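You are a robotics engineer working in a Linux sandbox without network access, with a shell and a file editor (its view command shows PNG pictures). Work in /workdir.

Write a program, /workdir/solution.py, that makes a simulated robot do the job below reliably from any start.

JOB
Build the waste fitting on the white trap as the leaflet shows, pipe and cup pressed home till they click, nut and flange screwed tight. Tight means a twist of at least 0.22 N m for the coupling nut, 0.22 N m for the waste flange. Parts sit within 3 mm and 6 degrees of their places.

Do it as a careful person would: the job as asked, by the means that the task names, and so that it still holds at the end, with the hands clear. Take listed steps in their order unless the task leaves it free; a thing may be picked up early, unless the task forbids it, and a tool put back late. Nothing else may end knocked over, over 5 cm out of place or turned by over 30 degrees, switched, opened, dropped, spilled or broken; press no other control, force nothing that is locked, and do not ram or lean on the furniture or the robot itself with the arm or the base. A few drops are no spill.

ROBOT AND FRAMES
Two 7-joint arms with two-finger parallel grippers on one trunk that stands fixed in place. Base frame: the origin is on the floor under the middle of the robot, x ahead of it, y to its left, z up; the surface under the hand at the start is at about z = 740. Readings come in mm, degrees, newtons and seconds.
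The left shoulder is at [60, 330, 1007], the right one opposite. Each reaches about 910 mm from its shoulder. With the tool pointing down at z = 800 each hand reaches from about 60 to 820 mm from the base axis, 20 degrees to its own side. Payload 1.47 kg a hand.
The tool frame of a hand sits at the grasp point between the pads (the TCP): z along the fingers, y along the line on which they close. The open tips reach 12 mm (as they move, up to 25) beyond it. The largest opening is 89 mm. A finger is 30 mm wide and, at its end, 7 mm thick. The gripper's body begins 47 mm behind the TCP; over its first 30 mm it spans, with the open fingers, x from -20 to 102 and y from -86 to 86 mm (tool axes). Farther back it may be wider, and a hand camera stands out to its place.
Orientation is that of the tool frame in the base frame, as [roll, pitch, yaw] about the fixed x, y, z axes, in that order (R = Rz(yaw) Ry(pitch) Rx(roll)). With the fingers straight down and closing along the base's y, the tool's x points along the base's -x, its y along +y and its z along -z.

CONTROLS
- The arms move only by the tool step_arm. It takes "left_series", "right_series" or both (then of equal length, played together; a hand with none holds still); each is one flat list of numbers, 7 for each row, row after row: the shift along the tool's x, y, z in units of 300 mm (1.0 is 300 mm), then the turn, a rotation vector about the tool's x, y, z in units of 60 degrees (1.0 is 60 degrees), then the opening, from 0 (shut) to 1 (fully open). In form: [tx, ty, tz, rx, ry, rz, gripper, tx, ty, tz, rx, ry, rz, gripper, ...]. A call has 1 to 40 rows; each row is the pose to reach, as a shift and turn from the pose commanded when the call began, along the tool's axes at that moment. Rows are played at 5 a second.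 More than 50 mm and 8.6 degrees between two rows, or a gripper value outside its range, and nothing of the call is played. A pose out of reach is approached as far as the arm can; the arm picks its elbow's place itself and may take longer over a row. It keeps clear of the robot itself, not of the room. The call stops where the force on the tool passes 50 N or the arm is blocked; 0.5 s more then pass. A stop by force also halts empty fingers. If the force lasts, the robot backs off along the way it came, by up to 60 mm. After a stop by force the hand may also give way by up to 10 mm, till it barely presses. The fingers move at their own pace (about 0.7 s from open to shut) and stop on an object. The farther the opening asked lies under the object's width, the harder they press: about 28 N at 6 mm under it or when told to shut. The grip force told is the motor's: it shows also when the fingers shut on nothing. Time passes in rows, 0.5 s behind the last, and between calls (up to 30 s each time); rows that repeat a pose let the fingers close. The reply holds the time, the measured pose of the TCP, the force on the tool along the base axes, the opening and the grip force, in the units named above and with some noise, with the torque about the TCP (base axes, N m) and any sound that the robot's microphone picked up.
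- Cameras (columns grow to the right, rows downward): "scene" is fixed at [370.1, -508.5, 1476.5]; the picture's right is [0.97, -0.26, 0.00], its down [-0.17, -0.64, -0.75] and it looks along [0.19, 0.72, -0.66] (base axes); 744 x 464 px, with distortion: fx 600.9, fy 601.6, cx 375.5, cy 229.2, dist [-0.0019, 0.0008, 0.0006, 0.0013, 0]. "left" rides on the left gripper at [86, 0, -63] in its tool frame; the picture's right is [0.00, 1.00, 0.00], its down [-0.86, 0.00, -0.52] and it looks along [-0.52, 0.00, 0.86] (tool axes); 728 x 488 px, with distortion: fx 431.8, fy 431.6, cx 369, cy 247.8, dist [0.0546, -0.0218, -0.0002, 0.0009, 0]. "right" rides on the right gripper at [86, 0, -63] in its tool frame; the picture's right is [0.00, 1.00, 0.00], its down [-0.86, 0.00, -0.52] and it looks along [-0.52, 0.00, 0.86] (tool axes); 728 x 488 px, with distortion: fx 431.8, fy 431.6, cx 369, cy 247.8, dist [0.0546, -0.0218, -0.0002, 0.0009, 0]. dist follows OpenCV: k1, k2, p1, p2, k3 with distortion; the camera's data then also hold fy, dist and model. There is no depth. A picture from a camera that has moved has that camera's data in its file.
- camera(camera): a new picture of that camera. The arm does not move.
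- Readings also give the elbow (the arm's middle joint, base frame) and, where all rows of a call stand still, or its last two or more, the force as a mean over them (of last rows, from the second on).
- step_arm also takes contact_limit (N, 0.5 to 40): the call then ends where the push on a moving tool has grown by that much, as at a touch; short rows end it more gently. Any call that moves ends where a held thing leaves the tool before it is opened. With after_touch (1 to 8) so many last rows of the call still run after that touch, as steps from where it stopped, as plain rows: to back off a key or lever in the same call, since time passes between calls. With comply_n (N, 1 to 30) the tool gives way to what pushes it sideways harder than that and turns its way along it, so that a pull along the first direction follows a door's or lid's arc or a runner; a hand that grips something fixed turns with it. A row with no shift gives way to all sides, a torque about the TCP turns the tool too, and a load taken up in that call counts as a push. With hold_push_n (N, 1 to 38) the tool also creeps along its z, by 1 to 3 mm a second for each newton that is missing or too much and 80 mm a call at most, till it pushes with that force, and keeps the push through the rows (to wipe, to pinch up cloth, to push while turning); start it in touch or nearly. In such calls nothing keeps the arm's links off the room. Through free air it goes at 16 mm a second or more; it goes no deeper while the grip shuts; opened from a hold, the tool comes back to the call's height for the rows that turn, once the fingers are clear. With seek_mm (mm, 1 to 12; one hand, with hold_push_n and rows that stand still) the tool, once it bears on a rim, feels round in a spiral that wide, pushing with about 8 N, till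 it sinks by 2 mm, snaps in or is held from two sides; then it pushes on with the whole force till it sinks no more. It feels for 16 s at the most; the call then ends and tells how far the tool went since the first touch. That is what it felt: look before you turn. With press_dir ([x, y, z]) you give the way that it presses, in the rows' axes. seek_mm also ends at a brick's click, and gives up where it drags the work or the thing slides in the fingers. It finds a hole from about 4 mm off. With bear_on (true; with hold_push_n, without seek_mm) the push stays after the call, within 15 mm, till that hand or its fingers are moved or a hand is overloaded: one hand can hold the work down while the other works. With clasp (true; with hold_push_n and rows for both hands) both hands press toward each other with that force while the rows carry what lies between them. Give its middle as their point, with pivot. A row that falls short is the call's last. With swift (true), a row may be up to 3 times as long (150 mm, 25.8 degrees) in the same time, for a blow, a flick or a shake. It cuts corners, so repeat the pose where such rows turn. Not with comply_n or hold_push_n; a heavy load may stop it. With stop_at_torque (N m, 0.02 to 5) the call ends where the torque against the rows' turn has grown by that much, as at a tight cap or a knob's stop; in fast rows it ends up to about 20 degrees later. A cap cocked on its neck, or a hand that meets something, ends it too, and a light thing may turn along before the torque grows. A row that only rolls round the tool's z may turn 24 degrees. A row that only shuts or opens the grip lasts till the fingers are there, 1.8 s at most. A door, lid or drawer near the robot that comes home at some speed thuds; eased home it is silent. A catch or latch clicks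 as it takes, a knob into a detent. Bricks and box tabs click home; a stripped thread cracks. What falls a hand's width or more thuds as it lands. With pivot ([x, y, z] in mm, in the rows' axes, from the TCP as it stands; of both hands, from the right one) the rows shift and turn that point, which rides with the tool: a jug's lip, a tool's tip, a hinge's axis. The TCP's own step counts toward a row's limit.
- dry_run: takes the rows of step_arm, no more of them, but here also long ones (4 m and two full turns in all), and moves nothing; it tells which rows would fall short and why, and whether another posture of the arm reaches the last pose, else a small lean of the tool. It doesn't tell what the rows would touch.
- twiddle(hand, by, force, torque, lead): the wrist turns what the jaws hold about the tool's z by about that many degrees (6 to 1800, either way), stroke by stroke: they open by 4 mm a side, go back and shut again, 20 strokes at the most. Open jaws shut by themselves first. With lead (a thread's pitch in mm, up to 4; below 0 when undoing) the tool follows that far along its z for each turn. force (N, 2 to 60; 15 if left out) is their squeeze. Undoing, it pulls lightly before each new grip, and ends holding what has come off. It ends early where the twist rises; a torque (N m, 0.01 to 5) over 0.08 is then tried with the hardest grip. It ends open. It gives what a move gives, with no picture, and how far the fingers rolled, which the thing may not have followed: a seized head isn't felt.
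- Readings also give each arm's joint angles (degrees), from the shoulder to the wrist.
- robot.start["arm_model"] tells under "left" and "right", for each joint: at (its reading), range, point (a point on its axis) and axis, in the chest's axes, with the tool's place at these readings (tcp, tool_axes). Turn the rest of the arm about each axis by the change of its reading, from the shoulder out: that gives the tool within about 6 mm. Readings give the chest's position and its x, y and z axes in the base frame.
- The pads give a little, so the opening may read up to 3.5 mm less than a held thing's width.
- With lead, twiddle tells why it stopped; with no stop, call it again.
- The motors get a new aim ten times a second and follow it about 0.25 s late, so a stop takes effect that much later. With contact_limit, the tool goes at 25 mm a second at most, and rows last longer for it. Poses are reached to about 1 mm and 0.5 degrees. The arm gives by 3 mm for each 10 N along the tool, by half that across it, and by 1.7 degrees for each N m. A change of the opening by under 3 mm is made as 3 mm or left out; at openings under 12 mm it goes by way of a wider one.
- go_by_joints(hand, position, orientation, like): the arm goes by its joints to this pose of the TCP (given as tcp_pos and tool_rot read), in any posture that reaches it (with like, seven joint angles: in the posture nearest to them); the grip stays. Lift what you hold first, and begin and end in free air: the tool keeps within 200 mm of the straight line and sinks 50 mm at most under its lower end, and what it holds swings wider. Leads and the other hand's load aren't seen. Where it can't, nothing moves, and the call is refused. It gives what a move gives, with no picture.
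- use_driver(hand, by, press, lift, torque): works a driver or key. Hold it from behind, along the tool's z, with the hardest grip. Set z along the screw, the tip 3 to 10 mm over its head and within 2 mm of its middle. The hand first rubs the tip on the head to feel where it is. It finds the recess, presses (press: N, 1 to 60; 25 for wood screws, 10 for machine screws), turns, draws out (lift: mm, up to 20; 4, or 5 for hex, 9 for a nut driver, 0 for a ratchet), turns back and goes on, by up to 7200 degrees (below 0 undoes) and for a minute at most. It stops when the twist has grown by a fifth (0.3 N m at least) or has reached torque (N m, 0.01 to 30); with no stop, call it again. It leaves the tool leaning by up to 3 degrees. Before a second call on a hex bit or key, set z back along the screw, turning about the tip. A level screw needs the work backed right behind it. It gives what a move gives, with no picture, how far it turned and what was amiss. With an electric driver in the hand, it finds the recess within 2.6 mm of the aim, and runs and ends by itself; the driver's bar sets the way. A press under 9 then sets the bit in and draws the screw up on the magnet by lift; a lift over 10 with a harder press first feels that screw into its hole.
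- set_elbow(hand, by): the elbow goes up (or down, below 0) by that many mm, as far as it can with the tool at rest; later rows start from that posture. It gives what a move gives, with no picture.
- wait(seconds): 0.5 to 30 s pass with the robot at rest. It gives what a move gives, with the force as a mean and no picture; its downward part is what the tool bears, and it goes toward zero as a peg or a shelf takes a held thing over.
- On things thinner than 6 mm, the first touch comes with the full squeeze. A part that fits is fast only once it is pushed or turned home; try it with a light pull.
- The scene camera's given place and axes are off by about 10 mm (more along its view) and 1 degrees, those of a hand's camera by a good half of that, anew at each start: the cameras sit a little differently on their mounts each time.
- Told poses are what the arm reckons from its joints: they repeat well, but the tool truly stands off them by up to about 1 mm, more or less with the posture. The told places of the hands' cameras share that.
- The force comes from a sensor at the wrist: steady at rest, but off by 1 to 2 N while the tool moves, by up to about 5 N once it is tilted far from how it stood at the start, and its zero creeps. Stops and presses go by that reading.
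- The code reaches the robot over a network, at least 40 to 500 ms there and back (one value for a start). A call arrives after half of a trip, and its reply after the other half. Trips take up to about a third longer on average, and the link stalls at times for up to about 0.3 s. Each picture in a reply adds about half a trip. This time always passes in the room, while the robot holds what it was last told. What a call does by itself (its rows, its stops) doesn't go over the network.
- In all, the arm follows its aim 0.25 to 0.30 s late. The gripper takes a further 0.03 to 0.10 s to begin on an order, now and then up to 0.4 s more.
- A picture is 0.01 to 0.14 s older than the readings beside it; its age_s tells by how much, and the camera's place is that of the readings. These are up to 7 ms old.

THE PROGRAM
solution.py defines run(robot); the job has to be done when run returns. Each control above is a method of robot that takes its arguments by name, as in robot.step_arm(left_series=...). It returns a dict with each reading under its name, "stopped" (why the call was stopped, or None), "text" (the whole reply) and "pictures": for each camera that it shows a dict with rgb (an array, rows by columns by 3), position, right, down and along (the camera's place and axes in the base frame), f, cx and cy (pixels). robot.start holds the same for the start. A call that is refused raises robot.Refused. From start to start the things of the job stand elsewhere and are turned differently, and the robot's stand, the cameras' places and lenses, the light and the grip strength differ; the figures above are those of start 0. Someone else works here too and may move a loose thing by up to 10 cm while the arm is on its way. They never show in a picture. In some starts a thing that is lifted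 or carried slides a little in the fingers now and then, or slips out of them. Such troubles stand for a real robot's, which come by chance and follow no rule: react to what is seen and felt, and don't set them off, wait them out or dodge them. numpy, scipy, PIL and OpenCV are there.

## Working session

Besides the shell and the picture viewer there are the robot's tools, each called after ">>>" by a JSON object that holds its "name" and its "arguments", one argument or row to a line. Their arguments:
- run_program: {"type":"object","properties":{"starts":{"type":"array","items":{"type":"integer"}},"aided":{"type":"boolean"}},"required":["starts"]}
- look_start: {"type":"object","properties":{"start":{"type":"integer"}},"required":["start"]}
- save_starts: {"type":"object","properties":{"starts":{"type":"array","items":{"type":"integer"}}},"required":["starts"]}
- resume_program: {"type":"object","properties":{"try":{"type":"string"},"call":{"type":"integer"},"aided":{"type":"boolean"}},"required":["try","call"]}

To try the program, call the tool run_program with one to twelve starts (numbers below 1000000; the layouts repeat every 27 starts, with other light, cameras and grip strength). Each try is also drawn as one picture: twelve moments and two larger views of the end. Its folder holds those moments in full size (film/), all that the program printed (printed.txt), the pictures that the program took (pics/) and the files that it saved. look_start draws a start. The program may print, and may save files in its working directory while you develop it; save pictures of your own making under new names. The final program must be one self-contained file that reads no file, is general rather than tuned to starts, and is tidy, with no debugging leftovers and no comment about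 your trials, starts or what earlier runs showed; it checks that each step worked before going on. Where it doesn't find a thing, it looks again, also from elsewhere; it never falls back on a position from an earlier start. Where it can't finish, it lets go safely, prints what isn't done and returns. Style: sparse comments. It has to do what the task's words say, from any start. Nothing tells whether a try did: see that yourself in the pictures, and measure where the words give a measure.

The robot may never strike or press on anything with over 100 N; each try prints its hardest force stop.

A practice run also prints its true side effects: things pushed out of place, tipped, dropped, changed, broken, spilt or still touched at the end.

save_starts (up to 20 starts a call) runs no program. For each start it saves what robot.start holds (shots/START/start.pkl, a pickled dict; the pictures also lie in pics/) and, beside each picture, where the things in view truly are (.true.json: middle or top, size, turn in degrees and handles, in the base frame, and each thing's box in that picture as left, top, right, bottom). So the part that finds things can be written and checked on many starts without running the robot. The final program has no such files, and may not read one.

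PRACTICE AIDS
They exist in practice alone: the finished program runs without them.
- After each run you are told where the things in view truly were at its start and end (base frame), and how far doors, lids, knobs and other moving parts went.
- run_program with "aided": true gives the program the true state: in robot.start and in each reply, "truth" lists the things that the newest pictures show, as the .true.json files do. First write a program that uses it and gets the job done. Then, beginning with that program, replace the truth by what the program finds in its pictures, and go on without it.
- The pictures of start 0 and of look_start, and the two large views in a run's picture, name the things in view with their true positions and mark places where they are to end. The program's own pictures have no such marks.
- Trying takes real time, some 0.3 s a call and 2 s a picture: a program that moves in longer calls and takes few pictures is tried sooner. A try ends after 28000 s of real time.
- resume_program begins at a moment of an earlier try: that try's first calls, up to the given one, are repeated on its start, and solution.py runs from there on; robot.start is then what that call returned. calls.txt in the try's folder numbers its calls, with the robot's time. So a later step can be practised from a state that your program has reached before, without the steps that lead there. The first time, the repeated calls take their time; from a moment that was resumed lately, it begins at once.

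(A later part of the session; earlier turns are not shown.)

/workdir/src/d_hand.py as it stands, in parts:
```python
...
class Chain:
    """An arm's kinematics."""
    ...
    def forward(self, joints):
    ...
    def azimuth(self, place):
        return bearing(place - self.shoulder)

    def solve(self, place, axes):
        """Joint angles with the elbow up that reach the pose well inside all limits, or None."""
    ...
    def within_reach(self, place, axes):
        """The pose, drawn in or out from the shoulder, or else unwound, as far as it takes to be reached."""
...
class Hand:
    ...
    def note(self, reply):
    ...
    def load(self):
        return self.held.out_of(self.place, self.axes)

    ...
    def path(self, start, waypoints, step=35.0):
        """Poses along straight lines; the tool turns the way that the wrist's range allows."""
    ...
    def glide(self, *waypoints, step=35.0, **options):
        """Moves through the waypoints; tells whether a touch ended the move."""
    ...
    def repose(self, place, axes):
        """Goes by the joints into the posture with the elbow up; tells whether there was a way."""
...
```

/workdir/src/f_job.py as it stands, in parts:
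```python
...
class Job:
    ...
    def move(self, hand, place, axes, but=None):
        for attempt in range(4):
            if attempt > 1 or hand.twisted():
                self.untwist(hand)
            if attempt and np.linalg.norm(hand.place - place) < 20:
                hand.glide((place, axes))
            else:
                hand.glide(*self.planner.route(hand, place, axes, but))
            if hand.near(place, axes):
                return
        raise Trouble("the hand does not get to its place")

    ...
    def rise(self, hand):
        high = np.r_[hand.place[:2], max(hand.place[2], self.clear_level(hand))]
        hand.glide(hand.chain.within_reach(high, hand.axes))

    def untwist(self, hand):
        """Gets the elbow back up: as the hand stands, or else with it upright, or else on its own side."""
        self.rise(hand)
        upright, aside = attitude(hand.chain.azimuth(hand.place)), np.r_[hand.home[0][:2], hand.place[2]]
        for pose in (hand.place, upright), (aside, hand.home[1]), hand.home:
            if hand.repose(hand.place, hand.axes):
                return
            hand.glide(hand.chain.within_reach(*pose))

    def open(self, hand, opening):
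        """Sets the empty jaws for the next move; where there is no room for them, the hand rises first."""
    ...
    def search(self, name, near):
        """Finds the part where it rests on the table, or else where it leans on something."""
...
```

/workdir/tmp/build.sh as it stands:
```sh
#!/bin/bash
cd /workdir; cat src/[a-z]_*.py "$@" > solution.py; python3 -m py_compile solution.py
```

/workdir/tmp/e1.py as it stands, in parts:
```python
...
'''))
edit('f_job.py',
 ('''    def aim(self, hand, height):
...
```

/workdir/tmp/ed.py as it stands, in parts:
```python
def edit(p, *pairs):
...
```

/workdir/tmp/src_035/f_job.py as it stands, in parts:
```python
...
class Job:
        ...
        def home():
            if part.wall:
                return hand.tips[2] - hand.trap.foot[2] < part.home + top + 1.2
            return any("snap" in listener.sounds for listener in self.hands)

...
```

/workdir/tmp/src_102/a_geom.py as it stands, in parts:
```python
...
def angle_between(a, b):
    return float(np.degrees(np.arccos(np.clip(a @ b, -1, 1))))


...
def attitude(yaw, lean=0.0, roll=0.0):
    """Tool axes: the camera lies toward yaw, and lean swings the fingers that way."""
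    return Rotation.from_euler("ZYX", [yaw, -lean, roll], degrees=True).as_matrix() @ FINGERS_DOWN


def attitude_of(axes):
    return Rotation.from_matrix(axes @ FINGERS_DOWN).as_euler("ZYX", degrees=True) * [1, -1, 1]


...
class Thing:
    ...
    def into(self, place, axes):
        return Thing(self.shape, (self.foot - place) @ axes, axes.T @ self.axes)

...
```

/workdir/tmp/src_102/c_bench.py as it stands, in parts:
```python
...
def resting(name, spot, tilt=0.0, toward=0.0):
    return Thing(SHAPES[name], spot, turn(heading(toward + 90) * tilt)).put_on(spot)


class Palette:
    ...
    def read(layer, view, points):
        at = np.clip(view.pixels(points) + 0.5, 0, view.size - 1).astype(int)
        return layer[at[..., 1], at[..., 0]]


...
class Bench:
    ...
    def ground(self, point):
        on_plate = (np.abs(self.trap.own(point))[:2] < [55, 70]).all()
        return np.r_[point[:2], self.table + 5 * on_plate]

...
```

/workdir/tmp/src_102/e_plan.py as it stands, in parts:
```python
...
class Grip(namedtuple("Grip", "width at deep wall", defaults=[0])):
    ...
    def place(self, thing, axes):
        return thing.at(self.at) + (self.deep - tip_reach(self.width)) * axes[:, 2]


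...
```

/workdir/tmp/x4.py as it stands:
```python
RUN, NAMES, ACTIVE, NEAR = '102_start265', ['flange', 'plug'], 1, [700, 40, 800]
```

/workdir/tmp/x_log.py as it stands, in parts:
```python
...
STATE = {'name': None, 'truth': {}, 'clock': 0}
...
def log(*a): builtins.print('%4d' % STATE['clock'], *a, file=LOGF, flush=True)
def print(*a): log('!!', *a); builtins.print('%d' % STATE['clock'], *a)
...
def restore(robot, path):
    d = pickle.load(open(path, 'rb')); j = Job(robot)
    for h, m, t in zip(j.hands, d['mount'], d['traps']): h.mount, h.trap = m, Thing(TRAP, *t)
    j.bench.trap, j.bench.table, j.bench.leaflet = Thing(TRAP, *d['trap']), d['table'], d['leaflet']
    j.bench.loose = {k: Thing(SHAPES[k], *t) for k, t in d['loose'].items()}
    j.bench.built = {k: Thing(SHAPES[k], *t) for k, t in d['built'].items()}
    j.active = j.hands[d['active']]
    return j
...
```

```bash
cd /workdir && cat > tmp/t_j.py <<'EOF'
import sys,pickle,glob,json,re
sys.path.insert(0,'/workdir')
src=''.join(open(f).read() for f in sorted(glob.glob('/workdir/src/[a-z]_*.py')))
exec(src)
np.set_printoptions(precision=0,suppress=True,linewidth=200)
start=pickle.load(open('/workdir/shots/0/start.pkl','rb'))
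C={s[0]:Chain(start,s) for s in ('left','right')}
n=0
for f in sorted(glob.glob('/workdir/runs/*/log.txt')):
    if int(f.split('/')[-2][:3])<45: continue
    name=None
    L=open(f).read().split('\n')
    for i,l in enumerate(L):
        if l[5:7]=='==': name=l[8:]
        m=re.search(r'(take|let go) (l|r)\w* \[(.*?)\] \[(.*?)\]',l)
        if m:
            p=np.array(m[3].split(),float); a=np.array(m[4].split(),float)
            if abs(a[1])<5: continue
            j=C[m[2]].solve(p,attitude(*a)); n+=1
            if j is None: continue
            x,y=j[5]*np.cos(np.radians(j[4])),j[5]*np.sin(np.radians(j[4]))
            d=abs(j[5]) if x>0 else abs(y)
            if x<8: print(f.split('/')[-2],l[:4],name,m[1],m[2],p,a,j,'x %.0f y %.0f'%(x,y),[k[7:] for k in L[i:i+6] if 'repose' in k])
print(n)
EOF
python3 tmp/t_j.py
```

```text
047_start0   93 pipe take l [586. 254. 770.] [ 7. 45. -0.] [ 68.  55. -63. 141. -29. -39.  73.] x -34 y 19 ['repose [-14.  -4.  18. 137. -68.   7.  77.]']
047_start1   78 pipe take l [688. 280. 770.] [-29.  45.   0.] [ -29.   45.   39.  102.  114.   -2. -152.] x 1 y -2 ['repose [ 19.  14. -17. 115.  68.  24. -83.]']
047_start4   69 pipe take l [572. 144. 770.] [-48.  45.   0.] [  -4.   28.   22.  124.  119.   16. -150.] x -8 y 14 ['repose [  1.  34.  36.  85. -21.  68. -98.]', 'repose [ 41. -36. -44. 130. -25.  79.   9.]']
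047_start6  125 pipe take l [635. 280. 771.] [ 3. 45.  0.] [ 32.  39. -27. 134.  -5. -33.  25.] x -33 y 3 ['repose [ 15.   4. -16. 131. -56.   1.  59.]']
047_start6  322 seal take l [540. 125. 772.] [-30.  30.   0.] [  6.  24.  19. 140.  15. -14. -24.] x -13 y -4 []
047_start6  342 seal take l [536. 123. 771.] [-15.  18.   0.] [ 26.  22.  -3. 133. -11.   8.  19.] x 7 y -1 []
047_start6  369 seal let go l [457. 175. 770.] [-15.  18.  -0.] [ 25.  10.  -7. 152. -20.  -0.  24.] x -0 y 0 []
047_start6  397 seal let go l [459. 176. 769.] [-15.  18.  -0.] [ 25.  11.  -7. 152. -19.  -1.  23.] x -1 y 0 []
047_start6  418 seal let go l [457. 175. 768.] [-15.  17.  -0.] [ 24.  11.  -5. 152. -17.   1.  21.] x 1 y -0 []
055_start75   68 pipe take r [467. -20. 769.] [67. 45.  0.] [  18.   23.   16.  131.  119.   22. -150.] x -10 y 19 []
055_start79  113 pipe take r [458. -17. 769.] [78. 45.  0.] [  19.   22.   12.  132.  102.   28. -144.] x -6 y 28 []
055_start79  607 flange take r [ 608. -242.  772.] [15. 20.  0.] [  7.  26.   3. 127.   8.   7. -13.] x 7 y 1 ['repose [ 14. -27. -24. 132. -11.  74.  -4.]']
055_start80   70 pipe take l [706. 114. 775.] [-35.  45.   0.] [-14.  52.  42. 107.  36. -16. -71.] x -13 y -10 ['repose [ 35. -35. -40. 132. -22.  77.   6.]']
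057_start81   75 pipe take l [587. 254. 769.] [ 6. 45.  0.] [ 63.  50. -56. 141. -21. -38.  61.] x -35 y 14 ['repose [ 27. -30. -34. 131. -17.  75.   1.]', 'repose [-62. -12.  65. 142. -41.  -2.  55.]']
057_start82   74 pipe take l [690. 281. 769.] [-29.  45.   0.] [ -29.   46.   40.  102.  113.   -2. -152.] x 1 y -2 ['repose [  22.   63.   39.   32.  -34.   90. -101.]', 'repose [ 18.  14. -16. 115.  67.  23. -82.]']
057_start85   65 pipe take l [572. 144. 769.] [-49.  45.   0.] [  -3.   28.   21.  124.  116.   17. -149.] x -8 y 15 ['repose [  2.  31.  34.  87. -19.  67. -99.]', 'repose [ 40. -36. -43. 131. -24.  78.   8.]']
057_start87  118 pipe take l [635. 279. 769.] [ 3. 45. -0.] [ 32.  39. -27. 134.  -5. -34.  25.] x -34 y 3 ['repose [ 13.   4. -14. 131. -59.   1.  61.]']
057_start91   71 pipe take l [519. 340. 769.] [-30.  45.   0.] [ -17.   16.   10.  141.  120.   27. -153.] x -14 y 24 ['repose [ 28. -31. -35. 131. -18.  76.   2.]', 'repose [ 42. -18. -45. 150.  66.  14. -97.]']
057_start91  104 pipe take l [562. 292. 768.] [-37.  45.   0.] [ -14.   22.   14.  133.  114.   24. -149.] x -10 y 22 ['repose [-31. -30.  32. 153.  28.  34. -20.]', 'repose [ 59. -17. -57. 142.  47.  15. -80.]']
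058_start94  537 plug take l [407. -10. 770.] [-68.  45.   0.] [  28.   19.   14.  136.  132.   22. -157.] x -14 y 16 ['repose [ 20.  41.  26.  58. -39. 103. -49.]']
058_start94  989 cup let go l [560. 246. 771.] [-16.  45.   0.] [-12.  32.  19. 148.  -2. -43. -14.] x -43 y 1 []
059_start94   73 pipe take l [738. 394. 769.] [43. 45. -0.] [ 13.  46. -18.  97. -72.  19. 113.] x 6 y -18 ['repose [ 28. -31. -34. 132. -18.  76.   2.]']
059_start97  868 plug take l [ 565. -112.  771.] [-31.  45.  -0.] [ 66.  48. -30. 112. -18. -21.  42.] x -20 y 6 ['repose [  6.  17.  36. 104. -13.  31.   3.]']
059_start98   79 pipe take r [461. 206. 768.] [56. 45.  0.] [ 46.  45.   9. 114.   4. -23. -11.] x -23 y -2 []
060_start100   74 pipe take l [499. 168. 769.] [-38.  45.  -0.] [  10.   16.    8.  139.  144.   22. -163.] x -18 y 13 ['repose [ 10.  52.  41.  56. -31.  81. -97.]', 'repose [ 63. -24. -44. 156.  19.  -1. -42.]']
060_start94   75 pipe take l [738. 394. 769.] [43. 45.  0.] [ 13.  46. -18.  97. -72.  19. 113.] x 6 y -18 ['repose [ 27. -31. -34. 131. -17.  76.   2.]']
060_start94  140 pipe take l [631. 508. 769.] [ 9. 45. -0.] [-45.  41.  28. 130.   7. -31. -29.] x -31 y -4 []
060_start94  551 nut let go l [593. 104. 853.] [-30.  33.  -0.] [ 16.  18.  10. 130.  26.  -0. -32.] x -0 y -0 []
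060_start98   76 pipe take r [461. 206. 768.] [56. 45. -0.] [ 46.  45.   9. 114.   4. -23. -11.] x -23 y -2 []
060_start99   62 pipe take l [589. 186. 769.] [-53.  45.   0.] [  -4.   28.   15.  124.  100.   24. -140.] x -4 y 24 ['repose [  4.  42.  42.  75. -27.  74. -96.]', 'repose [ 39. -36. -42. 131. -24.  78.   7.]']
060_start99   94 pipe take l [619. 134. 769.] [-51.  45.   0.] [  -4.   34.   22.  115.  102.   15. -138.] x -3 y 15 []
060_start99  997 cup take r [ 732. -338.  775.] [ 3. 32.  0.] [ -4.  41.   4. 108.   6.  -0. -11.] x -0 y -0 []
061_start102   64 pipe take r [467. -19. 769.] [66. 45.  0.] [  17.   23.   17.  131.  121.   21. -152.] x -11 y 18 []
061_start106  527 flange take r [ 608. -243.  771.] [15. 20.  0.] [  7.  26.   3. 127.   8.   7. -13.] x 7 y 1 ['repose [ 19. -29. -28. 132. -14.  74.  -2.]']
061_start107   70 pipe take l [707. 114. 776.] [-35.  45.   0.] [-14.  52.  42. 107.  36. -16. -71.] x -13 y -10 ['repose [ 33. -32. -38. 131. -20.  77.   4.]']
061_start108   70 pipe take l [587. 253. 769.] [ 6. 45.  0.] [ 64.  50. -57. 141. -22. -38.  63.] x -35 y 14 ['repose [ 28. -31. -35. 131. -17.  76.   1.]', 'repose [-60. -11.  64. 142. -40.  -1.  55.]']
061_start109   68 pipe take l [690. 281. 770.] [-29.  45.   0.] [ -29.   46.   40.  102.  114.   -2. -152.] x 1 y -2 ['repose [  18.   60.   40.   41.  -34.   87. -100.]', 'repose [ 17.  14. -15. 115.  68.  23. -83.]']
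061_start112   85 pipe take l [572. 144. 769.] [-48.  45.   0.] [  -4.   28.   22.  124.  119.   16. -150.] x -8 y 14 ['repose [  1.  33.  36.  85. -20.  68. -98.]', 'repose [ 41. -36. -44. 130. -25.  79.   8.]']
063_start114  135 pipe take l [635. 279. 768.] [ 2. 45.  0.] [ 30.  39. -25. 134.  -5. -34.  23.] x -34 y 3 ['repose [ 14.   4. -15. 131. -58.   0.  60.]']
063_start118   79 pipe take l [520. 342. 768.] [-31.  45.   0.] [ -18.   16.   10.  141.  118.   28. -152.] x -13 y 25 ['repose [ 22. -29. -31. 131. -15.  75.  -1.]', 'repose [ 28. -22. -33. 150.  50.  18. -82.]']
063_start119  105 pipe take l [423. 102. 769.] [-80.  45.   0.] [  12.   14.    7.  144.   95.   36. -149.] x -3 y 36 ['repose [ 47. -21. -27. 148.  50.  38. -98.]']
063_start121   74 pipe take l [739. 394. 769.] [44. 45. -0.] [ 13.  46. -18.  96. -71.  20. 112.] x 7 y -19 ['repose [ 29. -31. -35. 131. -18.  76.   3.]', 'repose [-35.  18.  31. 108. -16.  34.  11.]']
063_start121  125 pipe take l [836. 402. 769.] [28. 45.  0.] [  9.  61. -21.  76. -40.   6.  71.] x 5 y -4 []
064_start125   71 pipe take r [463. 206. 769.] [56. 45.  0.] [ 45.  45.   9. 113.   4. -23. -11.] x -23 y -2 []
064_start126   69 pipe take l [590. 187. 768.] [-53.  45.  -0.] [  -5.   28.   15.  124.  100.   24. -140.] x -4 y 24 ['repose [  3.  40.  41.  77. -26.  72. -96.]', 'repose [ 38. -35. -42. 131. -23.  78.   7.]']
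064_start127   65 pipe take l [499. 167. 768.] [-39.  45.   0.] [   9.   17.    9.  139.  143.   22. -162.] x -18 y 14 ['repose [ 12.  55.  40.  50. -32.  84. -98.]', 'repose [ 41. -37. -44. 131. -25.  79.   8.]', 'repose [ 48. -19. -24. 151.  58.   5. -72.]']
064_start129   66 pipe take r [469. -18. 769.] [66. 45.  0.] [  17.   23.   17.  130.  120.   21. -151.] x -11 y 18 ['repose [  -1.   -2.   35.  138.   81.   23. -103.]', 'repose [ 35. -33. -40. 131. -21.  77.   5.]']
064_start129   97 pipe take r [475.  75. 769.] [74. 45.  0.] [  19.   33.   25.  117.  109.   14. -143.] x -4 y 13 []
064_start133  515 flange take r [ 608. -242.  772.] [15. 20.  0.] [  7.  26.   2. 127.   8.   7. -13.] x 7 y 1 ['repose [ 21. -29. -29. 132. -14.  74.  -1.]']
064_start134   71 pipe take l [707. 115. 776.] [-35.  45.  -0.] [-14.  52.  42. 107.  36. -16. -71.] x -13 y -10 ['repose [ 34. -34. -39. 131. -21.  77.   5.]']
064_start135   69 pipe take l [587. 253. 769.] [ 6. 45.  0.] [ 64.  50. -57. 141. -22. -38.  62.] x -35 y 14 ['repose [ 28. -32. -35. 132. -18.  75.   2.]', 'repose [-88. -19.  90. 143. -42. -11.  60.]']
064_start135  102 pipe take l [546. 293. 769.] [-13.  45.   0.] [-28.  33.  28. 152.  -1. -44. -21.] x -44 y 1 ['repose [ 36. -16. -29. 154.  21.  -5. -30.]']
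064_start136   80 pipe take l [690. 281. 768.] [-29.  45.   0.] [ -29.   46.   40.  102.  113.   -2. -152.] x 1 y -2 ['repose [  20.   61.   39.   38.  -33.   88. -100.]', 'repose [ 19.  13. -17. 115.  68.  23. -83.]']
065_start139   66 pipe take l [572. 144. 769.] [-48.  45.  -0.] [  -4.   28.   22.  124.  119.   16. -150.] x -8 y 14 ['repose [  1.  32.  35.  86. -19.  68. -99.]', 'repose [ 41. -36. -44. 131. -25.  78.   8.]']
065_start141  144 pipe take l [637. 280. 768.] [ 3. 45.  0.] [ 32.  39. -27. 134.  -5. -33.  25.] x -33 y 3 ['repose [ 15.   4. -16. 131. -57.   1.  60.]']
065_start144  177 pipe take l [635. 324. 769.] [-6. 45.  0.] [-19.  37.  19. 135.   3. -35. -17.] x -35 y -2 []
065_start145   68 pipe take l [520. 341. 769.] [-30.  45.   0.] [ -17.   16.   10.  141.  119.   27. -153.] x -13 y 24 ['repose [ 27. -31. -34. 132. -17.  76.   2.]']
065_start145  133 pipe take l [441. 388. 769.] [-30.  45.   0.] [ -25.    7.    5.  154.  110.   35. -155.] x -12 y 33 ['repose [ 40. -13. -45. 134. -11.  56. -28.]', 'repose [  7. -37. -26. 161.  41.  27. -82.]']
065_start148   72 pipe take l [737. 392. 768.] [43. 45.  0.] [ 13.  46. -18.  97. -72.  19. 113.] x 6 y -18 ['repose [ 28. -31. -35. 132. -18.  76.   2.]']
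066_start152   71 pipe take r [461. 205. 768.] [56. 45. -0.] [ 45.  45.   9. 114.   4. -23. -11.] x -23 y -2 []
066_start153   63 pipe take l [590. 186. 769.] [-53.  45.  -0.] [  -5.   28.   15.  124.  100.   24. -140.] x -4 y 24 ['repose [  3.  41.  42.  76. -27.  73. -96.]', 'repose [ 38. -35. -42. 131. -23.  78.   7.]']
066_start154   76 pipe take l [499. 168. 769.] [-38.  45.   0.] [  10.   16.    8.  139.  144.   22. -163.] x -18 y 13 ['repose [ 11.  54.  40.  53. -31.  82. -98.]', 'repose [ 64. -24. -45. 156.  18.  -1. -41.]']
066_start156   68 pipe take r [468. -20. 769.] [66. 45. -0.] [  17.   23.   16.  131.  120.   21. -151.] x -11 y 18 []
066_start160  667 flange take r [ 608. -243.  772.] [15. 20.  0.] [  7.  26.   3. 127.   8.   7. -13.] x 7 y 1 []
067_start161   70 pipe take l [706. 114. 768.] [-35.  45.   0.] [-14.  54.  42. 107.  33. -17. -69.] x -14 y -9 ['repose [ 34. -34. -39. 131. -21.  77.   5.]']
067_start162   71 pipe take l [587. 252. 769.] [ 6. 45.  0.] [ 64.  50. -57. 141. -22. -38.  63.] x -35 y 14 ['repose [ 29. -32. -36. 131. -18.  76.   3.]', 'repose [-59. -11.  63. 142. -41.  -1.  55.]']
067_start163   69 pipe take l [689. 282. 768.] [-29.  45.   0.] [ -29.   46.   40.  102.  114.   -2. -152.] x 1 y -2 ['repose [ 19.  14. -17. 115.  68.  24. -83.]']
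067_start166   70 pipe take l [572. 144. 768.] [-48.  45.   0.] [  -4.   28.   22.  124.  119.   16. -151.] x -8 y 14 ['repose [  0.  34.  36.  85. -20.  68. -98.]', 'repose [ 41. -37. -44. 131. -25.  79.   9.]']
067_start168  129 pipe take l [635. 279. 769.] [ 2. 45. -0.] [ 30.  38. -25. 134.  -5. -34.  23.] x -34 y 3 ['repose [  8.   4. -10. 131. -57.  -0.  57.]']
072_start172   73 pipe take l [519. 341. 768.] [-30.  45.   0.] [ -17.   16.   10.  141.  120.   27. -153.] x -14 y 24 ['repose [ 27. -31. -34. 132. -18.  75.   2.]', 'repose [ 30. -22. -35. 150.  50.  16. -82.]']
072_start175   69 pipe take l [740. 394. 769.] [43. 45.  0.] [ 13.  46. -18.  96. -72.  19. 112.] x 6 y -18 ['repose [ 28. -31. -35. 131. -18.  76.   2.]']
072_start179   69 pipe take r [461. 206. 769.] [56. 45.  0.] [ 46.  45.   9. 114.   4. -23. -11.] x -23 y -2 []
072_start180   79 pipe take l [590. 187. 769.] [-53.  45.   0.] [  -5.   28.   15.  124.   99.   24. -139.] x -4 y 24 ['repose [  4.  42.  42.  74. -28.  74. -96.]', 'repose [ 38. -35. -42. 131. -23.  78.   7.]']
072_start181   67 pipe take l [500. 168. 769.] [-38.  45.   0.] [  10.   16.    8.  139.  144.   22. -163.] x -18 y 13 ['repose [ 11.  53.  40.  53. -31.  82. -97.]', 'repose [ 61. -23. -41. 156.  20.  -0. -42.]']
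072_start188   71 pipe take l [707. 115. 769.] [-35.  45.   0.] [-14.  53.  42. 107.  34. -17. -70.] x -14 y -9 ['repose [ 34. -34. -39. 132. -21.  77.   6.]']
072_start188  101 pipe take l [757. 140. 769.] [-26.  45.  -0.] [ -3.  53.  25.  99.  20. -14. -43.] x -13 y -5 []
073_start183   81 pipe take r [467. -19. 769.] [66. 45. -0.] [  17.   23.   17.  131.  121.   21. -152.] x -11 y 18 []
073_start187  501 flange take r [ 610. -243.  771.] [15. 20.  0.] [  7.  26.   3. 127.   8.   7. -13.] x 7 y 1 ['repose [ 20. -28. -28. 131. -14.  75.  -2.]']
073_start189   68 pipe take l [587. 254. 768.] [ 7. 45.  0.] [ 67.  54. -62. 141. -27. -38.  71.] x -34 y 17 ['repose [ 27. -31. -34. 132. -17.  75.   1.]', 'repose [-62. -12.  65. 142. -42.  -1.  56.]']
073_start190   70 pipe take l [690. 282. 769.] [-29.  45.  -0.] [ -29.   46.   40.  102.  113.   -2. -152.] x 1 y -2 ['repose [  22.   63.   38.   34.  -34.   90. -101.]', 'repose [ 18.  14. -17. 115.  67.  24. -82.]']
073_start193   74 pipe take l [572. 144. 768.] [-48.  45.   0.] [  -4.   28.   22.  124.  119.   16. -150.] x -8 y 14 ['repose [  1.  35.  36.  82. -21.  70. -98.]', 'repose [ 41. -37. -43. 131. -25.  79.   8.]']
074_start199   88 pipe take l [518. 341. 768.] [-30.  45.   0.] [ -17.   16.   10.  141.  120.   27. -153.] x -14 y 24 ['repose [ 26. -30. -33. 131. -17.  75.   1.]', 'repose [ 30. -22. -35. 150.  52.  17. -82.]']
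074_start202   69 pipe take l [740. 393. 769.] [43. 45.  0.] [ 13.  46. -18.  96. -72.  19. 112.] x 6 y -18 ['repose [ 27. -31. -34. 132. -17.  75.   2.]']
074_start202  133 pipe take l [715. 379. 769.] [40. 45.  0.] [ 16.  42. -20. 103. -80.  17. 119.] x 3 y -16 ['repose [ 54.  33. -60. 111.  -8.  18.  53.]']
074_start215   70 pipe take l [706. 114. 775.] [-35.  45.   0.] [-14.  52.  42. 107.  36. -16. -71.] x -13 y -10 ['repose [ 33. -32. -38. 131. -20.  77.   4.]']
076_start1020   72 pipe take r [468. -20. 768.] [66. 45.  0.] [  17.   23.   17.  131.  121.   21. -152.] x -11 y 18 []
085_start222  346 plug take l [401. 108. 770.] [-58.  45.   0.] [  23.    8.    5.  152.  133.   29. -160.] x -19 y 21 ['repose [-0. 46. 33. 54.  4. 95. 69.]']
085_start222  387 plug let go l [441. -42. 771.] [ 1. 45.  1.] [ 64.  26. -12. 126. -88.  31. 136.] x 1 y -31 ['repose [ 27. -31. -34. 132. -18.  76.   2.]']
086_start229   90 pipe take l [740. 393. 769.] [43. 45. -0.] [ 13.  46. -18.  96. -72.  19. 112.] x 6 y -18 ['repose [ 26. -30. -34. 131. -16.  75.   1.]']
086_start233   90 pipe take r [463. 206. 769.] [55. 45.  0.] [ 48.  45.   6. 114.   3. -23.  -8.] x -23 y -1 []
095_start235   67 pipe take l [498. 168. 768.] [-38.  45.   0.] [  10.   16.    8.  140.  144.   22. -163.] x -18 y 13 ['repose [  9.  53.  41.  55. -32.  82. -97.]', 'repose [ 62. -24. -44. 156.  15.  -0. -38.]']
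095_start237   75 pipe take r [467. -19. 768.] [66. 45.  0.] [  17.   23.   17.  131.  121.   21. -152.] x -11 y 18 []
095_start242   65 pipe take l [706. 115. 769.] [-35.  45.   0.] [-14.  53.  42. 107.  34. -17. -70.] x -14 y -9 ['repose [ 34. -33. -39. 131. -21.  77.   5.]']
095_start243   75 pipe take l [589. 253. 769.] [ 6. 45.  0.] [ 63.  50. -56. 141. -21. -37.  61.] x -35 y 14 ['repose [ 28. -31. -35. 132. -18.  75.   2.]', 'repose [-59. -11.  62. 142. -45.  -1.  58.]']
095_start244   73 pipe take l [690. 281. 769.] [-30.  45.   0.] [ -30.   47.   42.  102.  109.   -3. -149.] x 1 y -3 ['repose [ 17.  18. -14. 114.  76.  22. -92.]']
095_start244  119 pipe take l [778. 283. 769.] [-16.  45.   0.] [-17.  54.  28.  99.  24. -13. -50.] x -12 y -5 []
098_start247   67 pipe take l [572. 144. 769.] [-48.  45.   0.] [  -4.   28.   22.  124.  119.   16. -150.] x -8 y 14 ['repose [  2.  33.  35.  85. -20.  69. -98.]', 'repose [ 41. -37. -44. 131. -25.  79.   9.]']
098_start249  136 pipe take l [636. 279. 768.] [ 3. 45. -0.] [ 32.  39. -27. 134.  -5. -34.  25.] x -33 y 3 ['repose [ 14.   4. -14. 131. -57.   1.  60.]']
098_start253   78 pipe take l [520. 342. 769.] [-31.  45.   0.] [ -18.   16.   10.  141.  118.   28. -152.] x -13 y 25 ['repose [ 27. -31. -34. 131. -17.  76.   2.]', 'repose [ 30. -22. -35. 150.  50.  17. -82.]']
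098_start256   68 pipe take l [739. 393. 769.] [44. 45. -0.] [ 13.  46. -18.  96. -71.  20. 112.] x 7 y -19 ['repose [ 27. -31. -34. 132. -17.  75.   2.]']
102_start260   75 pipe take r [461. 206. 769.] [56. 45. -0.] [ 46.  45.   9. 114.   4. -23. -11.] x -23 y -2 []
102_start261   65 pipe take l [590. 187. 769.] [-53.  45.  -0.] [  -5.   28.   15.  124.  100.   24. -140.] x -4 y 24 ['repose [  4.  42.  42.  75. -28.  74. -95.]', 'repose [ 39. -36. -42. 131. -24.  78.   7.]']
102_start262   70 pipe take l [500. 168. 769.] [-38.  45.  -0.] [  10.   16.    8.  139.  144.   22. -163.] x -18 y 13 ['repose [  9.  52.  41.  57. -31.  81. -97.]', 'repose [ 61. -24. -42. 156.  19.  -1. -41.]']
102_start264   75 pipe take r [467. -21. 769.] [66. 45.  0.] [  17.   23.   16.  131.  121.   21. -152.] x -11 y 18 []
102_start265  582 flange take r [448.  13. 774.] [44. 45.  0.] [ 32.  31.   9. 146.  -0. -42.  -6.] x -42 y 0 ['repose [ 143.  -35.  -72.  118.  107.  -47. -120.]']
102_start268  543 flange take r [ 610. -243.  772.] [15. 20.  0.] [  7.  26.   2. 127.   8.   7. -13.] x 7 y 1 ['repose [ 24. -29. -31. 131. -15.  75.  -0.]']
102_start268  564 flange take r [ 567. -321.  772.] [ 0. 20.  0.] [  2.  20.  -1. 138.  -2.   2.   3.] x 2 y -0 []
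746
```

```bash
cd /workdir && cat > /workdir/tmp/x_elbow.py <<'EOF'
def run(robot):
    name = STATE['name'] = NAMES[0]
    j = restore(robot, '/workdir/runs/%s/state_%s.pkl' % (RUN, name))
    j.bench.loose.pop(name)
    thing = resting('flange', j.bench.ground(np.array([458., 22., 0])), 62, -136)
    hand = j.active = j.hands[ACTIVE]
    hand.taken = attitude(44, 45); hand.asked = 0
    hand.held = hand.last_held = thing.into(np.array([448.2, 12.8, 773.9]), hand.taken)
    P = builtins.print
    P(hand.joints, robot.start['right_elbow'], hand.place)
    j.rise(hand)
    P(hand.joints, hand.place, hand.chain.solve(hand.place, hand.axes))
    P(hand.repose(hand.place, hand.axes))
    for by in (400, 100, 100):
        try:
            r = robot.set_elbow(hand='right', by=by); hand.note(r)
            P(by, hand.joints, r['right_elbow'], hand.place, [l for l in r['text'].split('\n') if not l.startswith(('left', 'right_', 'chest'))])
        except robot.Refused as e:
            P('refused', by, e)
        ok = hand.repose(hand.place, hand.axes)
        P(ok, hand.joints)
        if ok: break
EOF
tmp/build.sh tmp/x_log.py tmp/x4.py tmp/x_elbow.py
```

```text
(no output)
```

>>> {"name": "resume_program", "arguments": {
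  "try": "102_start265",
  "call": 335,
  "aided": true
}}

```text
start 265: the program ran to its end; ended at 610 s after 8 calls; force stops 0; side effects: wa flange is still touched; picture: runs/107_start265/film.png
truly, at the start (base frame, mm): pipe seal middle [521.0, 217.0, 744.0], turned -40.0 degrees; waste gasket middle [561.0, -128.0, 744.0], turned 139.0 degrees; basin plug middle [325.0, -78.0, 755.0], turned -51.0 degrees; tail pipe middle [626.0, 370.0, 756.0], turned -85.0 degrees; coupling nut middle [632.0, 256.0, 751.0], turned -31.0 degrees; waste cup middle [683.0, -66.0, 762.0], turned -13.0 degrees; waste flange middle [442.0, 4.0, 754.0], turned 123.0 degrees
truly, at the end (base frame, mm): waste gasket middle [601.0, 50.0, 908.0], turned 159.0 degrees; tail pipe middle [600.0, 50.0, 842.0], turned -104.0 degrees; coupling nut middle [600.0, 50.0, 833.0], turned -58.0 degrees; waste cup middle [600.0, 50.0, 886.0], turned -2.0 degrees; waste flange middle [458.0, 22.0, 1031.0], turned 122.0 degrees
[ 165.7  -37.9 -112.2  144.9   42.5  -42.   -57.7] [262.1, -330.9, 1225.8] [447.7  12.2 834.1]
[ 142.8  -34.9  -71.5  117.8  107.4  -46.7 -120.6] [ 447.7   11.  1041.6] [ 42.3 -16.7  -0.5 142.9   6.4   8.7  -7.7]
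False
400 [ 131.8  -16.3  -74.3  113.   136.2  -31.9 -142.1] [143.1, -347.0, 1291.9] [ 448.4   11.3 1042.1] ['clock: 607.8', 'right hand out of reach, approached as far as the arm can: row 1']
False [ 131.8  -16.3  -74.3  113.   136.2  -31.9 -142.1]
100 [ 126.4   -9.9  -75.3  110.6  153.2  -28.7 -157.5] [122.8, -330.1, 1297.8] [ 448.4   11.3 1042.1] ['clock: 609.1', 'right hand out of reach, approached as far as the arm can: row 1']
False [ 126.4   -9.9  -75.3  110.6  153.2  -28.7 -157.5]
100 [ 126.4   -9.9  -75.2  110.6  153.1  -28.7 -157.5] [122.8, -330.1, 1297.8] [ 448.2   11.3 1042. ] ['clock: 610.1', 'right hand out of reach, approached as far as the arm can: row 1']
False [ 126.4   -9.9  -75.2  110.6  153.1  -28.7 -157.5]
```

```bash
cd /workdir && cat > tmp/t_j.py <<'EOF'
import sys,pickle,glob,json,re
sys.path.insert(0,'/workdir')
src=''.join(open(f).read() for f in sorted(glob.glob('/workdir/src/[a-z]_*.py')))
exec(src)
np.set_printoptions(precision=0,suppress=True,linewidth=200)
start=pickle.load(open('/workdir/shots/0/start.pkl','rb'))
C={s[0]:Chain(start,s) for s in ('left','right')}
def show(c,a,b):
    a,b=np.array(a,float),np.array(b,float)
    p0,r0=c.forward(a)[:2]
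    print(a,b)
    for j in np.linspace(a,b,7):
        p,r=c.forward(j)[:2]
        print('   ',p-p0,'tilt %.0f'%angle_between(r[:,2],r0[:,2]),'up %.0f'%angle_between(r[2],r0[2]), attitude_of(r))
show(C['r'],[142.8,-34.9,-71.5,117.8,107.4,-46.7,-120.6],[42.3,-16.7,-0.5,142.9,6.4,8.7,-7.7])
show(C['l'],[111,-69,-81,138,17,20,-91],[13,0,-2,132,90,75,-130])
show(C['r'],[175,-46,-128,55,153,-95,-111],[3,4,13,103,6,79,48])
EOF
python3 tmp/t_j.py
```

```text
[ 143.  -35.  -72.  118.  107.  -47. -121.] [ 42. -17.  -0. 143.   6.   9.  -8.]
    [0. 0. 0.] tilt 0 up 0 [44. 45. -0.]
    [46. -9. 87.] tilt 18 up 18 [33. 62.  7.]
    [ 55.  -9. 157.] tilt 29 up 30 [25. 74. 16.]
    [ 39.   5. 188.] tilt 33 up 33 [29. 78. 16.]
    [ 20.  23. 166.] tilt 29 up 28 [43. 73.  7.]
    [ 7. 28. 97.] tilt 17 up 16 [47. 61.  2.]
    [ 0. -0.  0.] tilt 0 up 0 [44. 45. -0.]
[111. -69. -81. 138.  17.  20. -91.] [  13.    0.   -2.  132.   90.   75. -130.]
    [0. 0. 0.] tilt 0 up 0 [-95.  80.   6.]
    [ 1. 53. 71.] tilt 5 up 9 [-122.   74.   37.]
    [-18.  68. 107.] tilt 9 up 15 [-126.   67.   42.]
    [-34.  54. 106.] tilt 12 up 18 [-123.   63.   37.]
    [-37.  29.  74.] tilt 13 up 17 [-118.   64.   29.]
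    [-27.   8.  30.] tilt 9 up 10 [-108.   70.   18.]
    [-5. -2. -8.] tilt 1 up 2 [-84.  80.  -6.]
[ 175.  -46. -128.   55.  153.  -95. -111.] [  3.   4.  13. 103.   6.  79.  48.]
    [0. 0. 0.] tilt 0 up 0 [-33.  -8.  -0.]
    [ 146. -121.  109.] tilt 46 up 42 [-69.  10.  38.]
    [ 184. -208.  343.] tilt 90 up 85 [-88.   9.  83.]
    [ 116. -128.  533.] tilt 115 up 113 [-79.  19. 111.]
    [ 77.  58. 486.] tilt 95 up 98 [-48.  35.  94.]
    [ 77. 121. 231.] tilt 49 up 52 [-20.  18.  46.]
    [ 0. -3. -4.] tilt 1 up 1 [-33.  -9.   0.]
```

```bash
cd /workdir/tmp && python3 - <<'EOF'
from ed import edit
edit('f_job.py',
('''                self.untwist(hand)
''','''                self.rise(hand)
                hand.repose(hand.place, hand.axes)
'''),
('''    def untwist(self, hand):
        """Gets the elbow back up: as the hand stands, or else with it upright, or else on its own side."""
        self.rise(hand)
        upright, aside = attitude(hand.chain.azimuth(hand.place)), np.r_[hand.home[0][:2], hand.place[2]]
        for pose in (hand.place, upright), (aside, hand.home[1]), hand.home:
            if hand.repose(hand.place, hand.axes):
                return
            hand.glide(hand.chain.within_reach(*pose))

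''',''))
EOF
cd /workdir; tmp/build.sh tmp/x_log.py tmp/x4.py tmp/x_held.py
```

```text
(no output)
```

>>> {"name": "resume_program", "arguments": {
  "try": "102_start265",
  "call": 335,
  "aided": true
}}

```text
start 265: the program ran to its end; ended at 830 s after 107 calls; force stops 0; side effects: none; picture: runs/108_start265/film.png
truly, at the start (base frame, mm): pipe seal middle [521.0, 217.0, 744.0], turned -40.0 degrees; waste gasket middle [561.0, -128.0, 744.0], turned 139.0 degrees; basin plug middle [325.0, -78.0, 755.0], turned -51.0 degrees; tail pipe middle [626.0, 370.0, 756.0], turned -85.0 degrees; coupling nut middle [632.0, 256.0, 751.0], turned -31.0 degrees; waste cup middle [683.0, -66.0, 762.0], turned -13.0 degrees; waste flange middle [442.0, 4.0, 754.0], turned 123.0 degrees
truly, at the end (base frame, mm): waste gasket middle [601.0, 50.0, 908.0], turned 159.0 degrees; basin plug middle [600.0, 50.0, 916.0], turned -16.0 degrees; tail pipe middle [600.0, 50.0, 842.0], turned -104.0 degrees; coupling nut middle [600.0, 50.0, 833.0], turned -58.0 degrees; waste cup middle [600.0, 50.0, 886.0], turned -2.0 degrees; waste flange middle [600.0, 50.0, 906.0], turned -165.0 degrees; leaflet middle [864.0, 46.0, 873.0], turned -94.0 degrees
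614 flange: the hand does not get to its place
623 flange: the hand does not get to its place
True
True
```

```bash
cd /workdir && cut -c1-220 runs/108_start265/log.txt
```

```text
 604   >> ['taken']
 604   >> ['taken']
 604   load [0.2 0.4 1.6] turn 1.0 [0.4, 0.59] w 57.5 err [ 0.8 -0.1  0. ] tilt 61/61
 604 state flange after call 1
 604 == flange
 607   repose [ 143.  -35.  -72.  118.  108.  -47. -121.]
 607   reposed False [ 143.  -35.  -72.  118.  108.  -47. -121.]
 608   >> ['right hand out of reach, approached as far as the arm can: row 6 (row 6: joint 1 at its end (1 is at the shoulder); short by 5.0 mm and 4.0 degrees)']
 609   repose [ 176.  -47.  -89.   90.  103.  -77. -112.]
 609   reposed False [ 176.  -47.  -89.   90.  103.  -77. -112.]
 610   >> ['right hand out of reach, approached as far as the arm can: row 2 (row 2: joint 1 at its end (1 is at the shoulder); short by 7.0 mm and 6.0 degrees)']
 611   repose [ 176.  -47.  -89.   90.  103.  -77. -112.]
 611   reposed False [ 176.  -47.  -89.   90.  103.  -77. -112.]
 612   >> ['right hand out of reach, approached as far as the arm can: row 2 (row 2: joint 1 at its end (1 is at the shoulder); short by 7.0 mm and 6.0 degrees)']
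 613   repose [ 176.  -47.  -89.   90.  103.  -77. -112.]
 613   reposed False [ 176.  -47.  -89.   90.  103.  -77. -112.]
 614   >> ['right hand out of reach, approached as far as the arm can: row 2 (row 2: joint 1 at its end (1 is at the shoulder); short by 7.0 mm and 6.0 degrees)']
 614 !! flange: the hand does not get to its place
 614 == flange
 616   repose [ 176.  -47.  -89.   90.  103.  -77. -112.]
 616   reposed False [ 176.  -47.  -89.   90.  103.  -77. -112.]
 617   >> ['right hand out of reach, approached as far as the arm can: row 2 (row 2: joint 1 at its end (1 is at the shoulder); short by 7.0 mm and 6.0 degrees)']
 617   repose [ 176.  -47.  -89.   90.  103.  -77. -112.]
 617   reposed False [ 176.  -47.  -89.   90.  103.  -77. -112.]
 619   >> ['right hand out of reach, approached as far as the arm can: row 2 (row 2: joint 1 at its end (1 is at the shoulder); short by 7.0 mm and 6.0 degrees)']
 620   repose [ 176.  -47.  -89.   90.  103.  -77. -112.]
 620   reposed False [ 176.  -47.  -89.   90.  103.  -77. -112.]
 621   >> ['right hand out of reach, approached as far as the arm can: row 2 (row 2: joint 1 at its end (1 is at the shoulder); short by 7.0 mm and 6.0 degrees)']
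 622   repose [ 176.  -47.  -89.   90.  103.  -77. -112.]
 622   reposed False [ 176.  -47.  -89.   90.  103.  -77. -112.]
 623   >> ['right hand out of reach, approached as far as the arm can: row 2 (row 2: joint 1 at its end (1 is at the shoulder); short by 7.0 mm and 6.0 degrees)']
 623 !! flange: the hand does not get to its place
 623 lay down
 625   repose [ 176.  -47.  -89.   90.  103.  -77. -112.]
 625   reposed False [ 176.  -47.  -89.   90.  103.  -77. -112.]
 635   let go r [448.7  -9.5 773.8] [44. 45. -1.] w57.5 F[-0.4 -1.5  2.1] [-131.8  -40.6   16.2]
 640   repose [ 143.  -48.  -70.  128.   91.  -53. -111.]
 643   reposed True [ 45. -15.  -3. 148.  20.   1. -23.]
 650 loose flange(459,1,t62 b-137) plug(325,-77)
 655   confirm True turned 1 [0.58, 0.18] err [1.8 0.7 0.7] tilt 62/61
 655 == flange
 655 take right [450.4  -8.5 774.1] [45. 45. -0.] effort 140
 673   shut w 57.5 low corner 9.1 [-0.7 -1.2  1.3]
 675   load [-1.1 -0.5  0.5] turn 1.0 [0.54, 0.32] w 57.5 err [ 0.2 -0.7  0.5] tilt 61/61
 678   repose [ 27. -20.  15. 144.  29.  12. -28.]
 679   reposed True [ 41. -19.  -0. 145.  13.  10. -15.]
 684   load [-0.1  0.4  0.8] turn 0.4 [0.62, 0.67] w 57.5 err [ 1.3 -1.6  0.3] tilt 0/0
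 686   load [-0.7  0.1 -0.3] turn 0.3 [0.65, 0.66] w 57.5 err [ 1.3 -1.6 -0. ] tilt 1/0
 692   let go r [598.   52.1 929.8] [134. -17.  -0.] w57.5 F[ 1.2 -0.5  1.3] [  1.1  -0.8 158.1]
 700   stack [ -0.2  -0.5 157.8] 0.87 err [ 0.2 -1.1 -0.4] tilt 0/0
 776   >> ['fingers rolled: 1090.0', 'strokes: 8', 'stopped: the twist at the wrist rose to the torque asked for']
 784   stack [  0.   -0.5 152.2] 0.87 err [ 0.4 -1.1 -0.1] tilt 0/0
 784 state plug after call 65
 784 == plug
 784 take left [325.6 -77.4 778.7] [-60.  -0.   0.] effort 1
 803   shut w 39.1 low corner 15.2 [-0.4  0.5  0.2]
 804   load [-0.3 -0.3  0.4] turn 0.7 [0.71, 0.73] w 39.1 err [0.7 1.3 0. ] tilt 0/0
 808   load [-0.4  0.   0.3] turn 0.3 [0.64, 0.69] w 39.1 err [-0.5  1.2 -0.3] tilt 0/0
 812   load [-0.1 -0.2 -0.4] turn 0.2 [0.71, 0.7] w 39.1 err [-0.9  2.  -0.8] tilt 1/0
 822   push 6  tips [ -0.   -0.3 180.9] w 39.1 [-0.3  0.   2.5]
 823   load [0.3 0.3 0.6] turn 0.1 [0.74, 0.77] w 39.1 err [-0.  1. -1.] tilt 1/0
 823   let go l [600.3  50.6 945. ] [-25.   1.   0.] w39.1 F[-0.2  0.   0.6] [ -0.9   0.2 164.4]
 829   stack [ -0.2  -0.1 159.7] 0.8 err [ 0.4  0.7 -0.7] tilt 0/0
```

```bash
cd /workdir && tmp/build.sh && awk 'length>120{print FILENAME": "FNR}' solution.py; python3 -m pyflakes solution.py 2>&1 | head; grep -n "#" solution.py; cp solution.py tmp/solution_final2.py; cp -r src tmp/src_109; wc solution.py; python3 - <<'EOF'
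import ast,re
s=open('/workdir/solution.py').read()
t=ast.parse(s)
names=[n.name for n in ast.walk(t) if isinstance(n,(ast.FunctionDef,ast.ClassDef))]
names+=[x.id for n in t.body if isinstance(n,ast.Assign) for tg in n.targets for x in ast.walk(tg) if isinstance(x,ast.Name)]
print([n for n in set(names) if len(re.findall(r'\b'+n+r'\b',s))<2])
EOF
```

```text
python3.13: No module named pyflakes
23:# ---------------------------------------------------------------- geometry
221:# ---------------------------------------------------------------- pictures
406:# ---------------------------------------------------------------- the bench
712:# ---------------------------------------------------------------- arms
933:# ---------------------------------------------------------------- planning
947:# grip, stem: how the part is taken, and how when it stands on its head.
948:# meets, enters, rests, home: its foot's height over the table where it meets the stack, where it is past every
949:# rim, where it is let go, and when it is seated. press: the opening at which the finger tips bear on its top.
960:RING_LEANS = {"seal": (0,), "gasket": (0, 9)}  # a finger that leans more wedges itself in the ring
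1020:                place[2] -= 15 * abs(heading(lean)[1])  # both corners of a leaning finger have to be inside the ring
1148:# ---------------------------------------------------------------- the job
1165:    # ------------------------------------------------------------ moving
1205:    # ------------------------------------------------------------ looking
1343:                if name != "plug":  # fastening puts the other parts to the test
1353:    # ------------------------------------------------------------ handling
1532:            # What has entered and binds is pushed on; lifting it would pull the stack apart.
1626:    # ------------------------------------------------------------ the steps
1702:        if self.bench.leaflet is None:  # the hands have not yet left their height
 1723 10064 86969 solution.py
['run']
```

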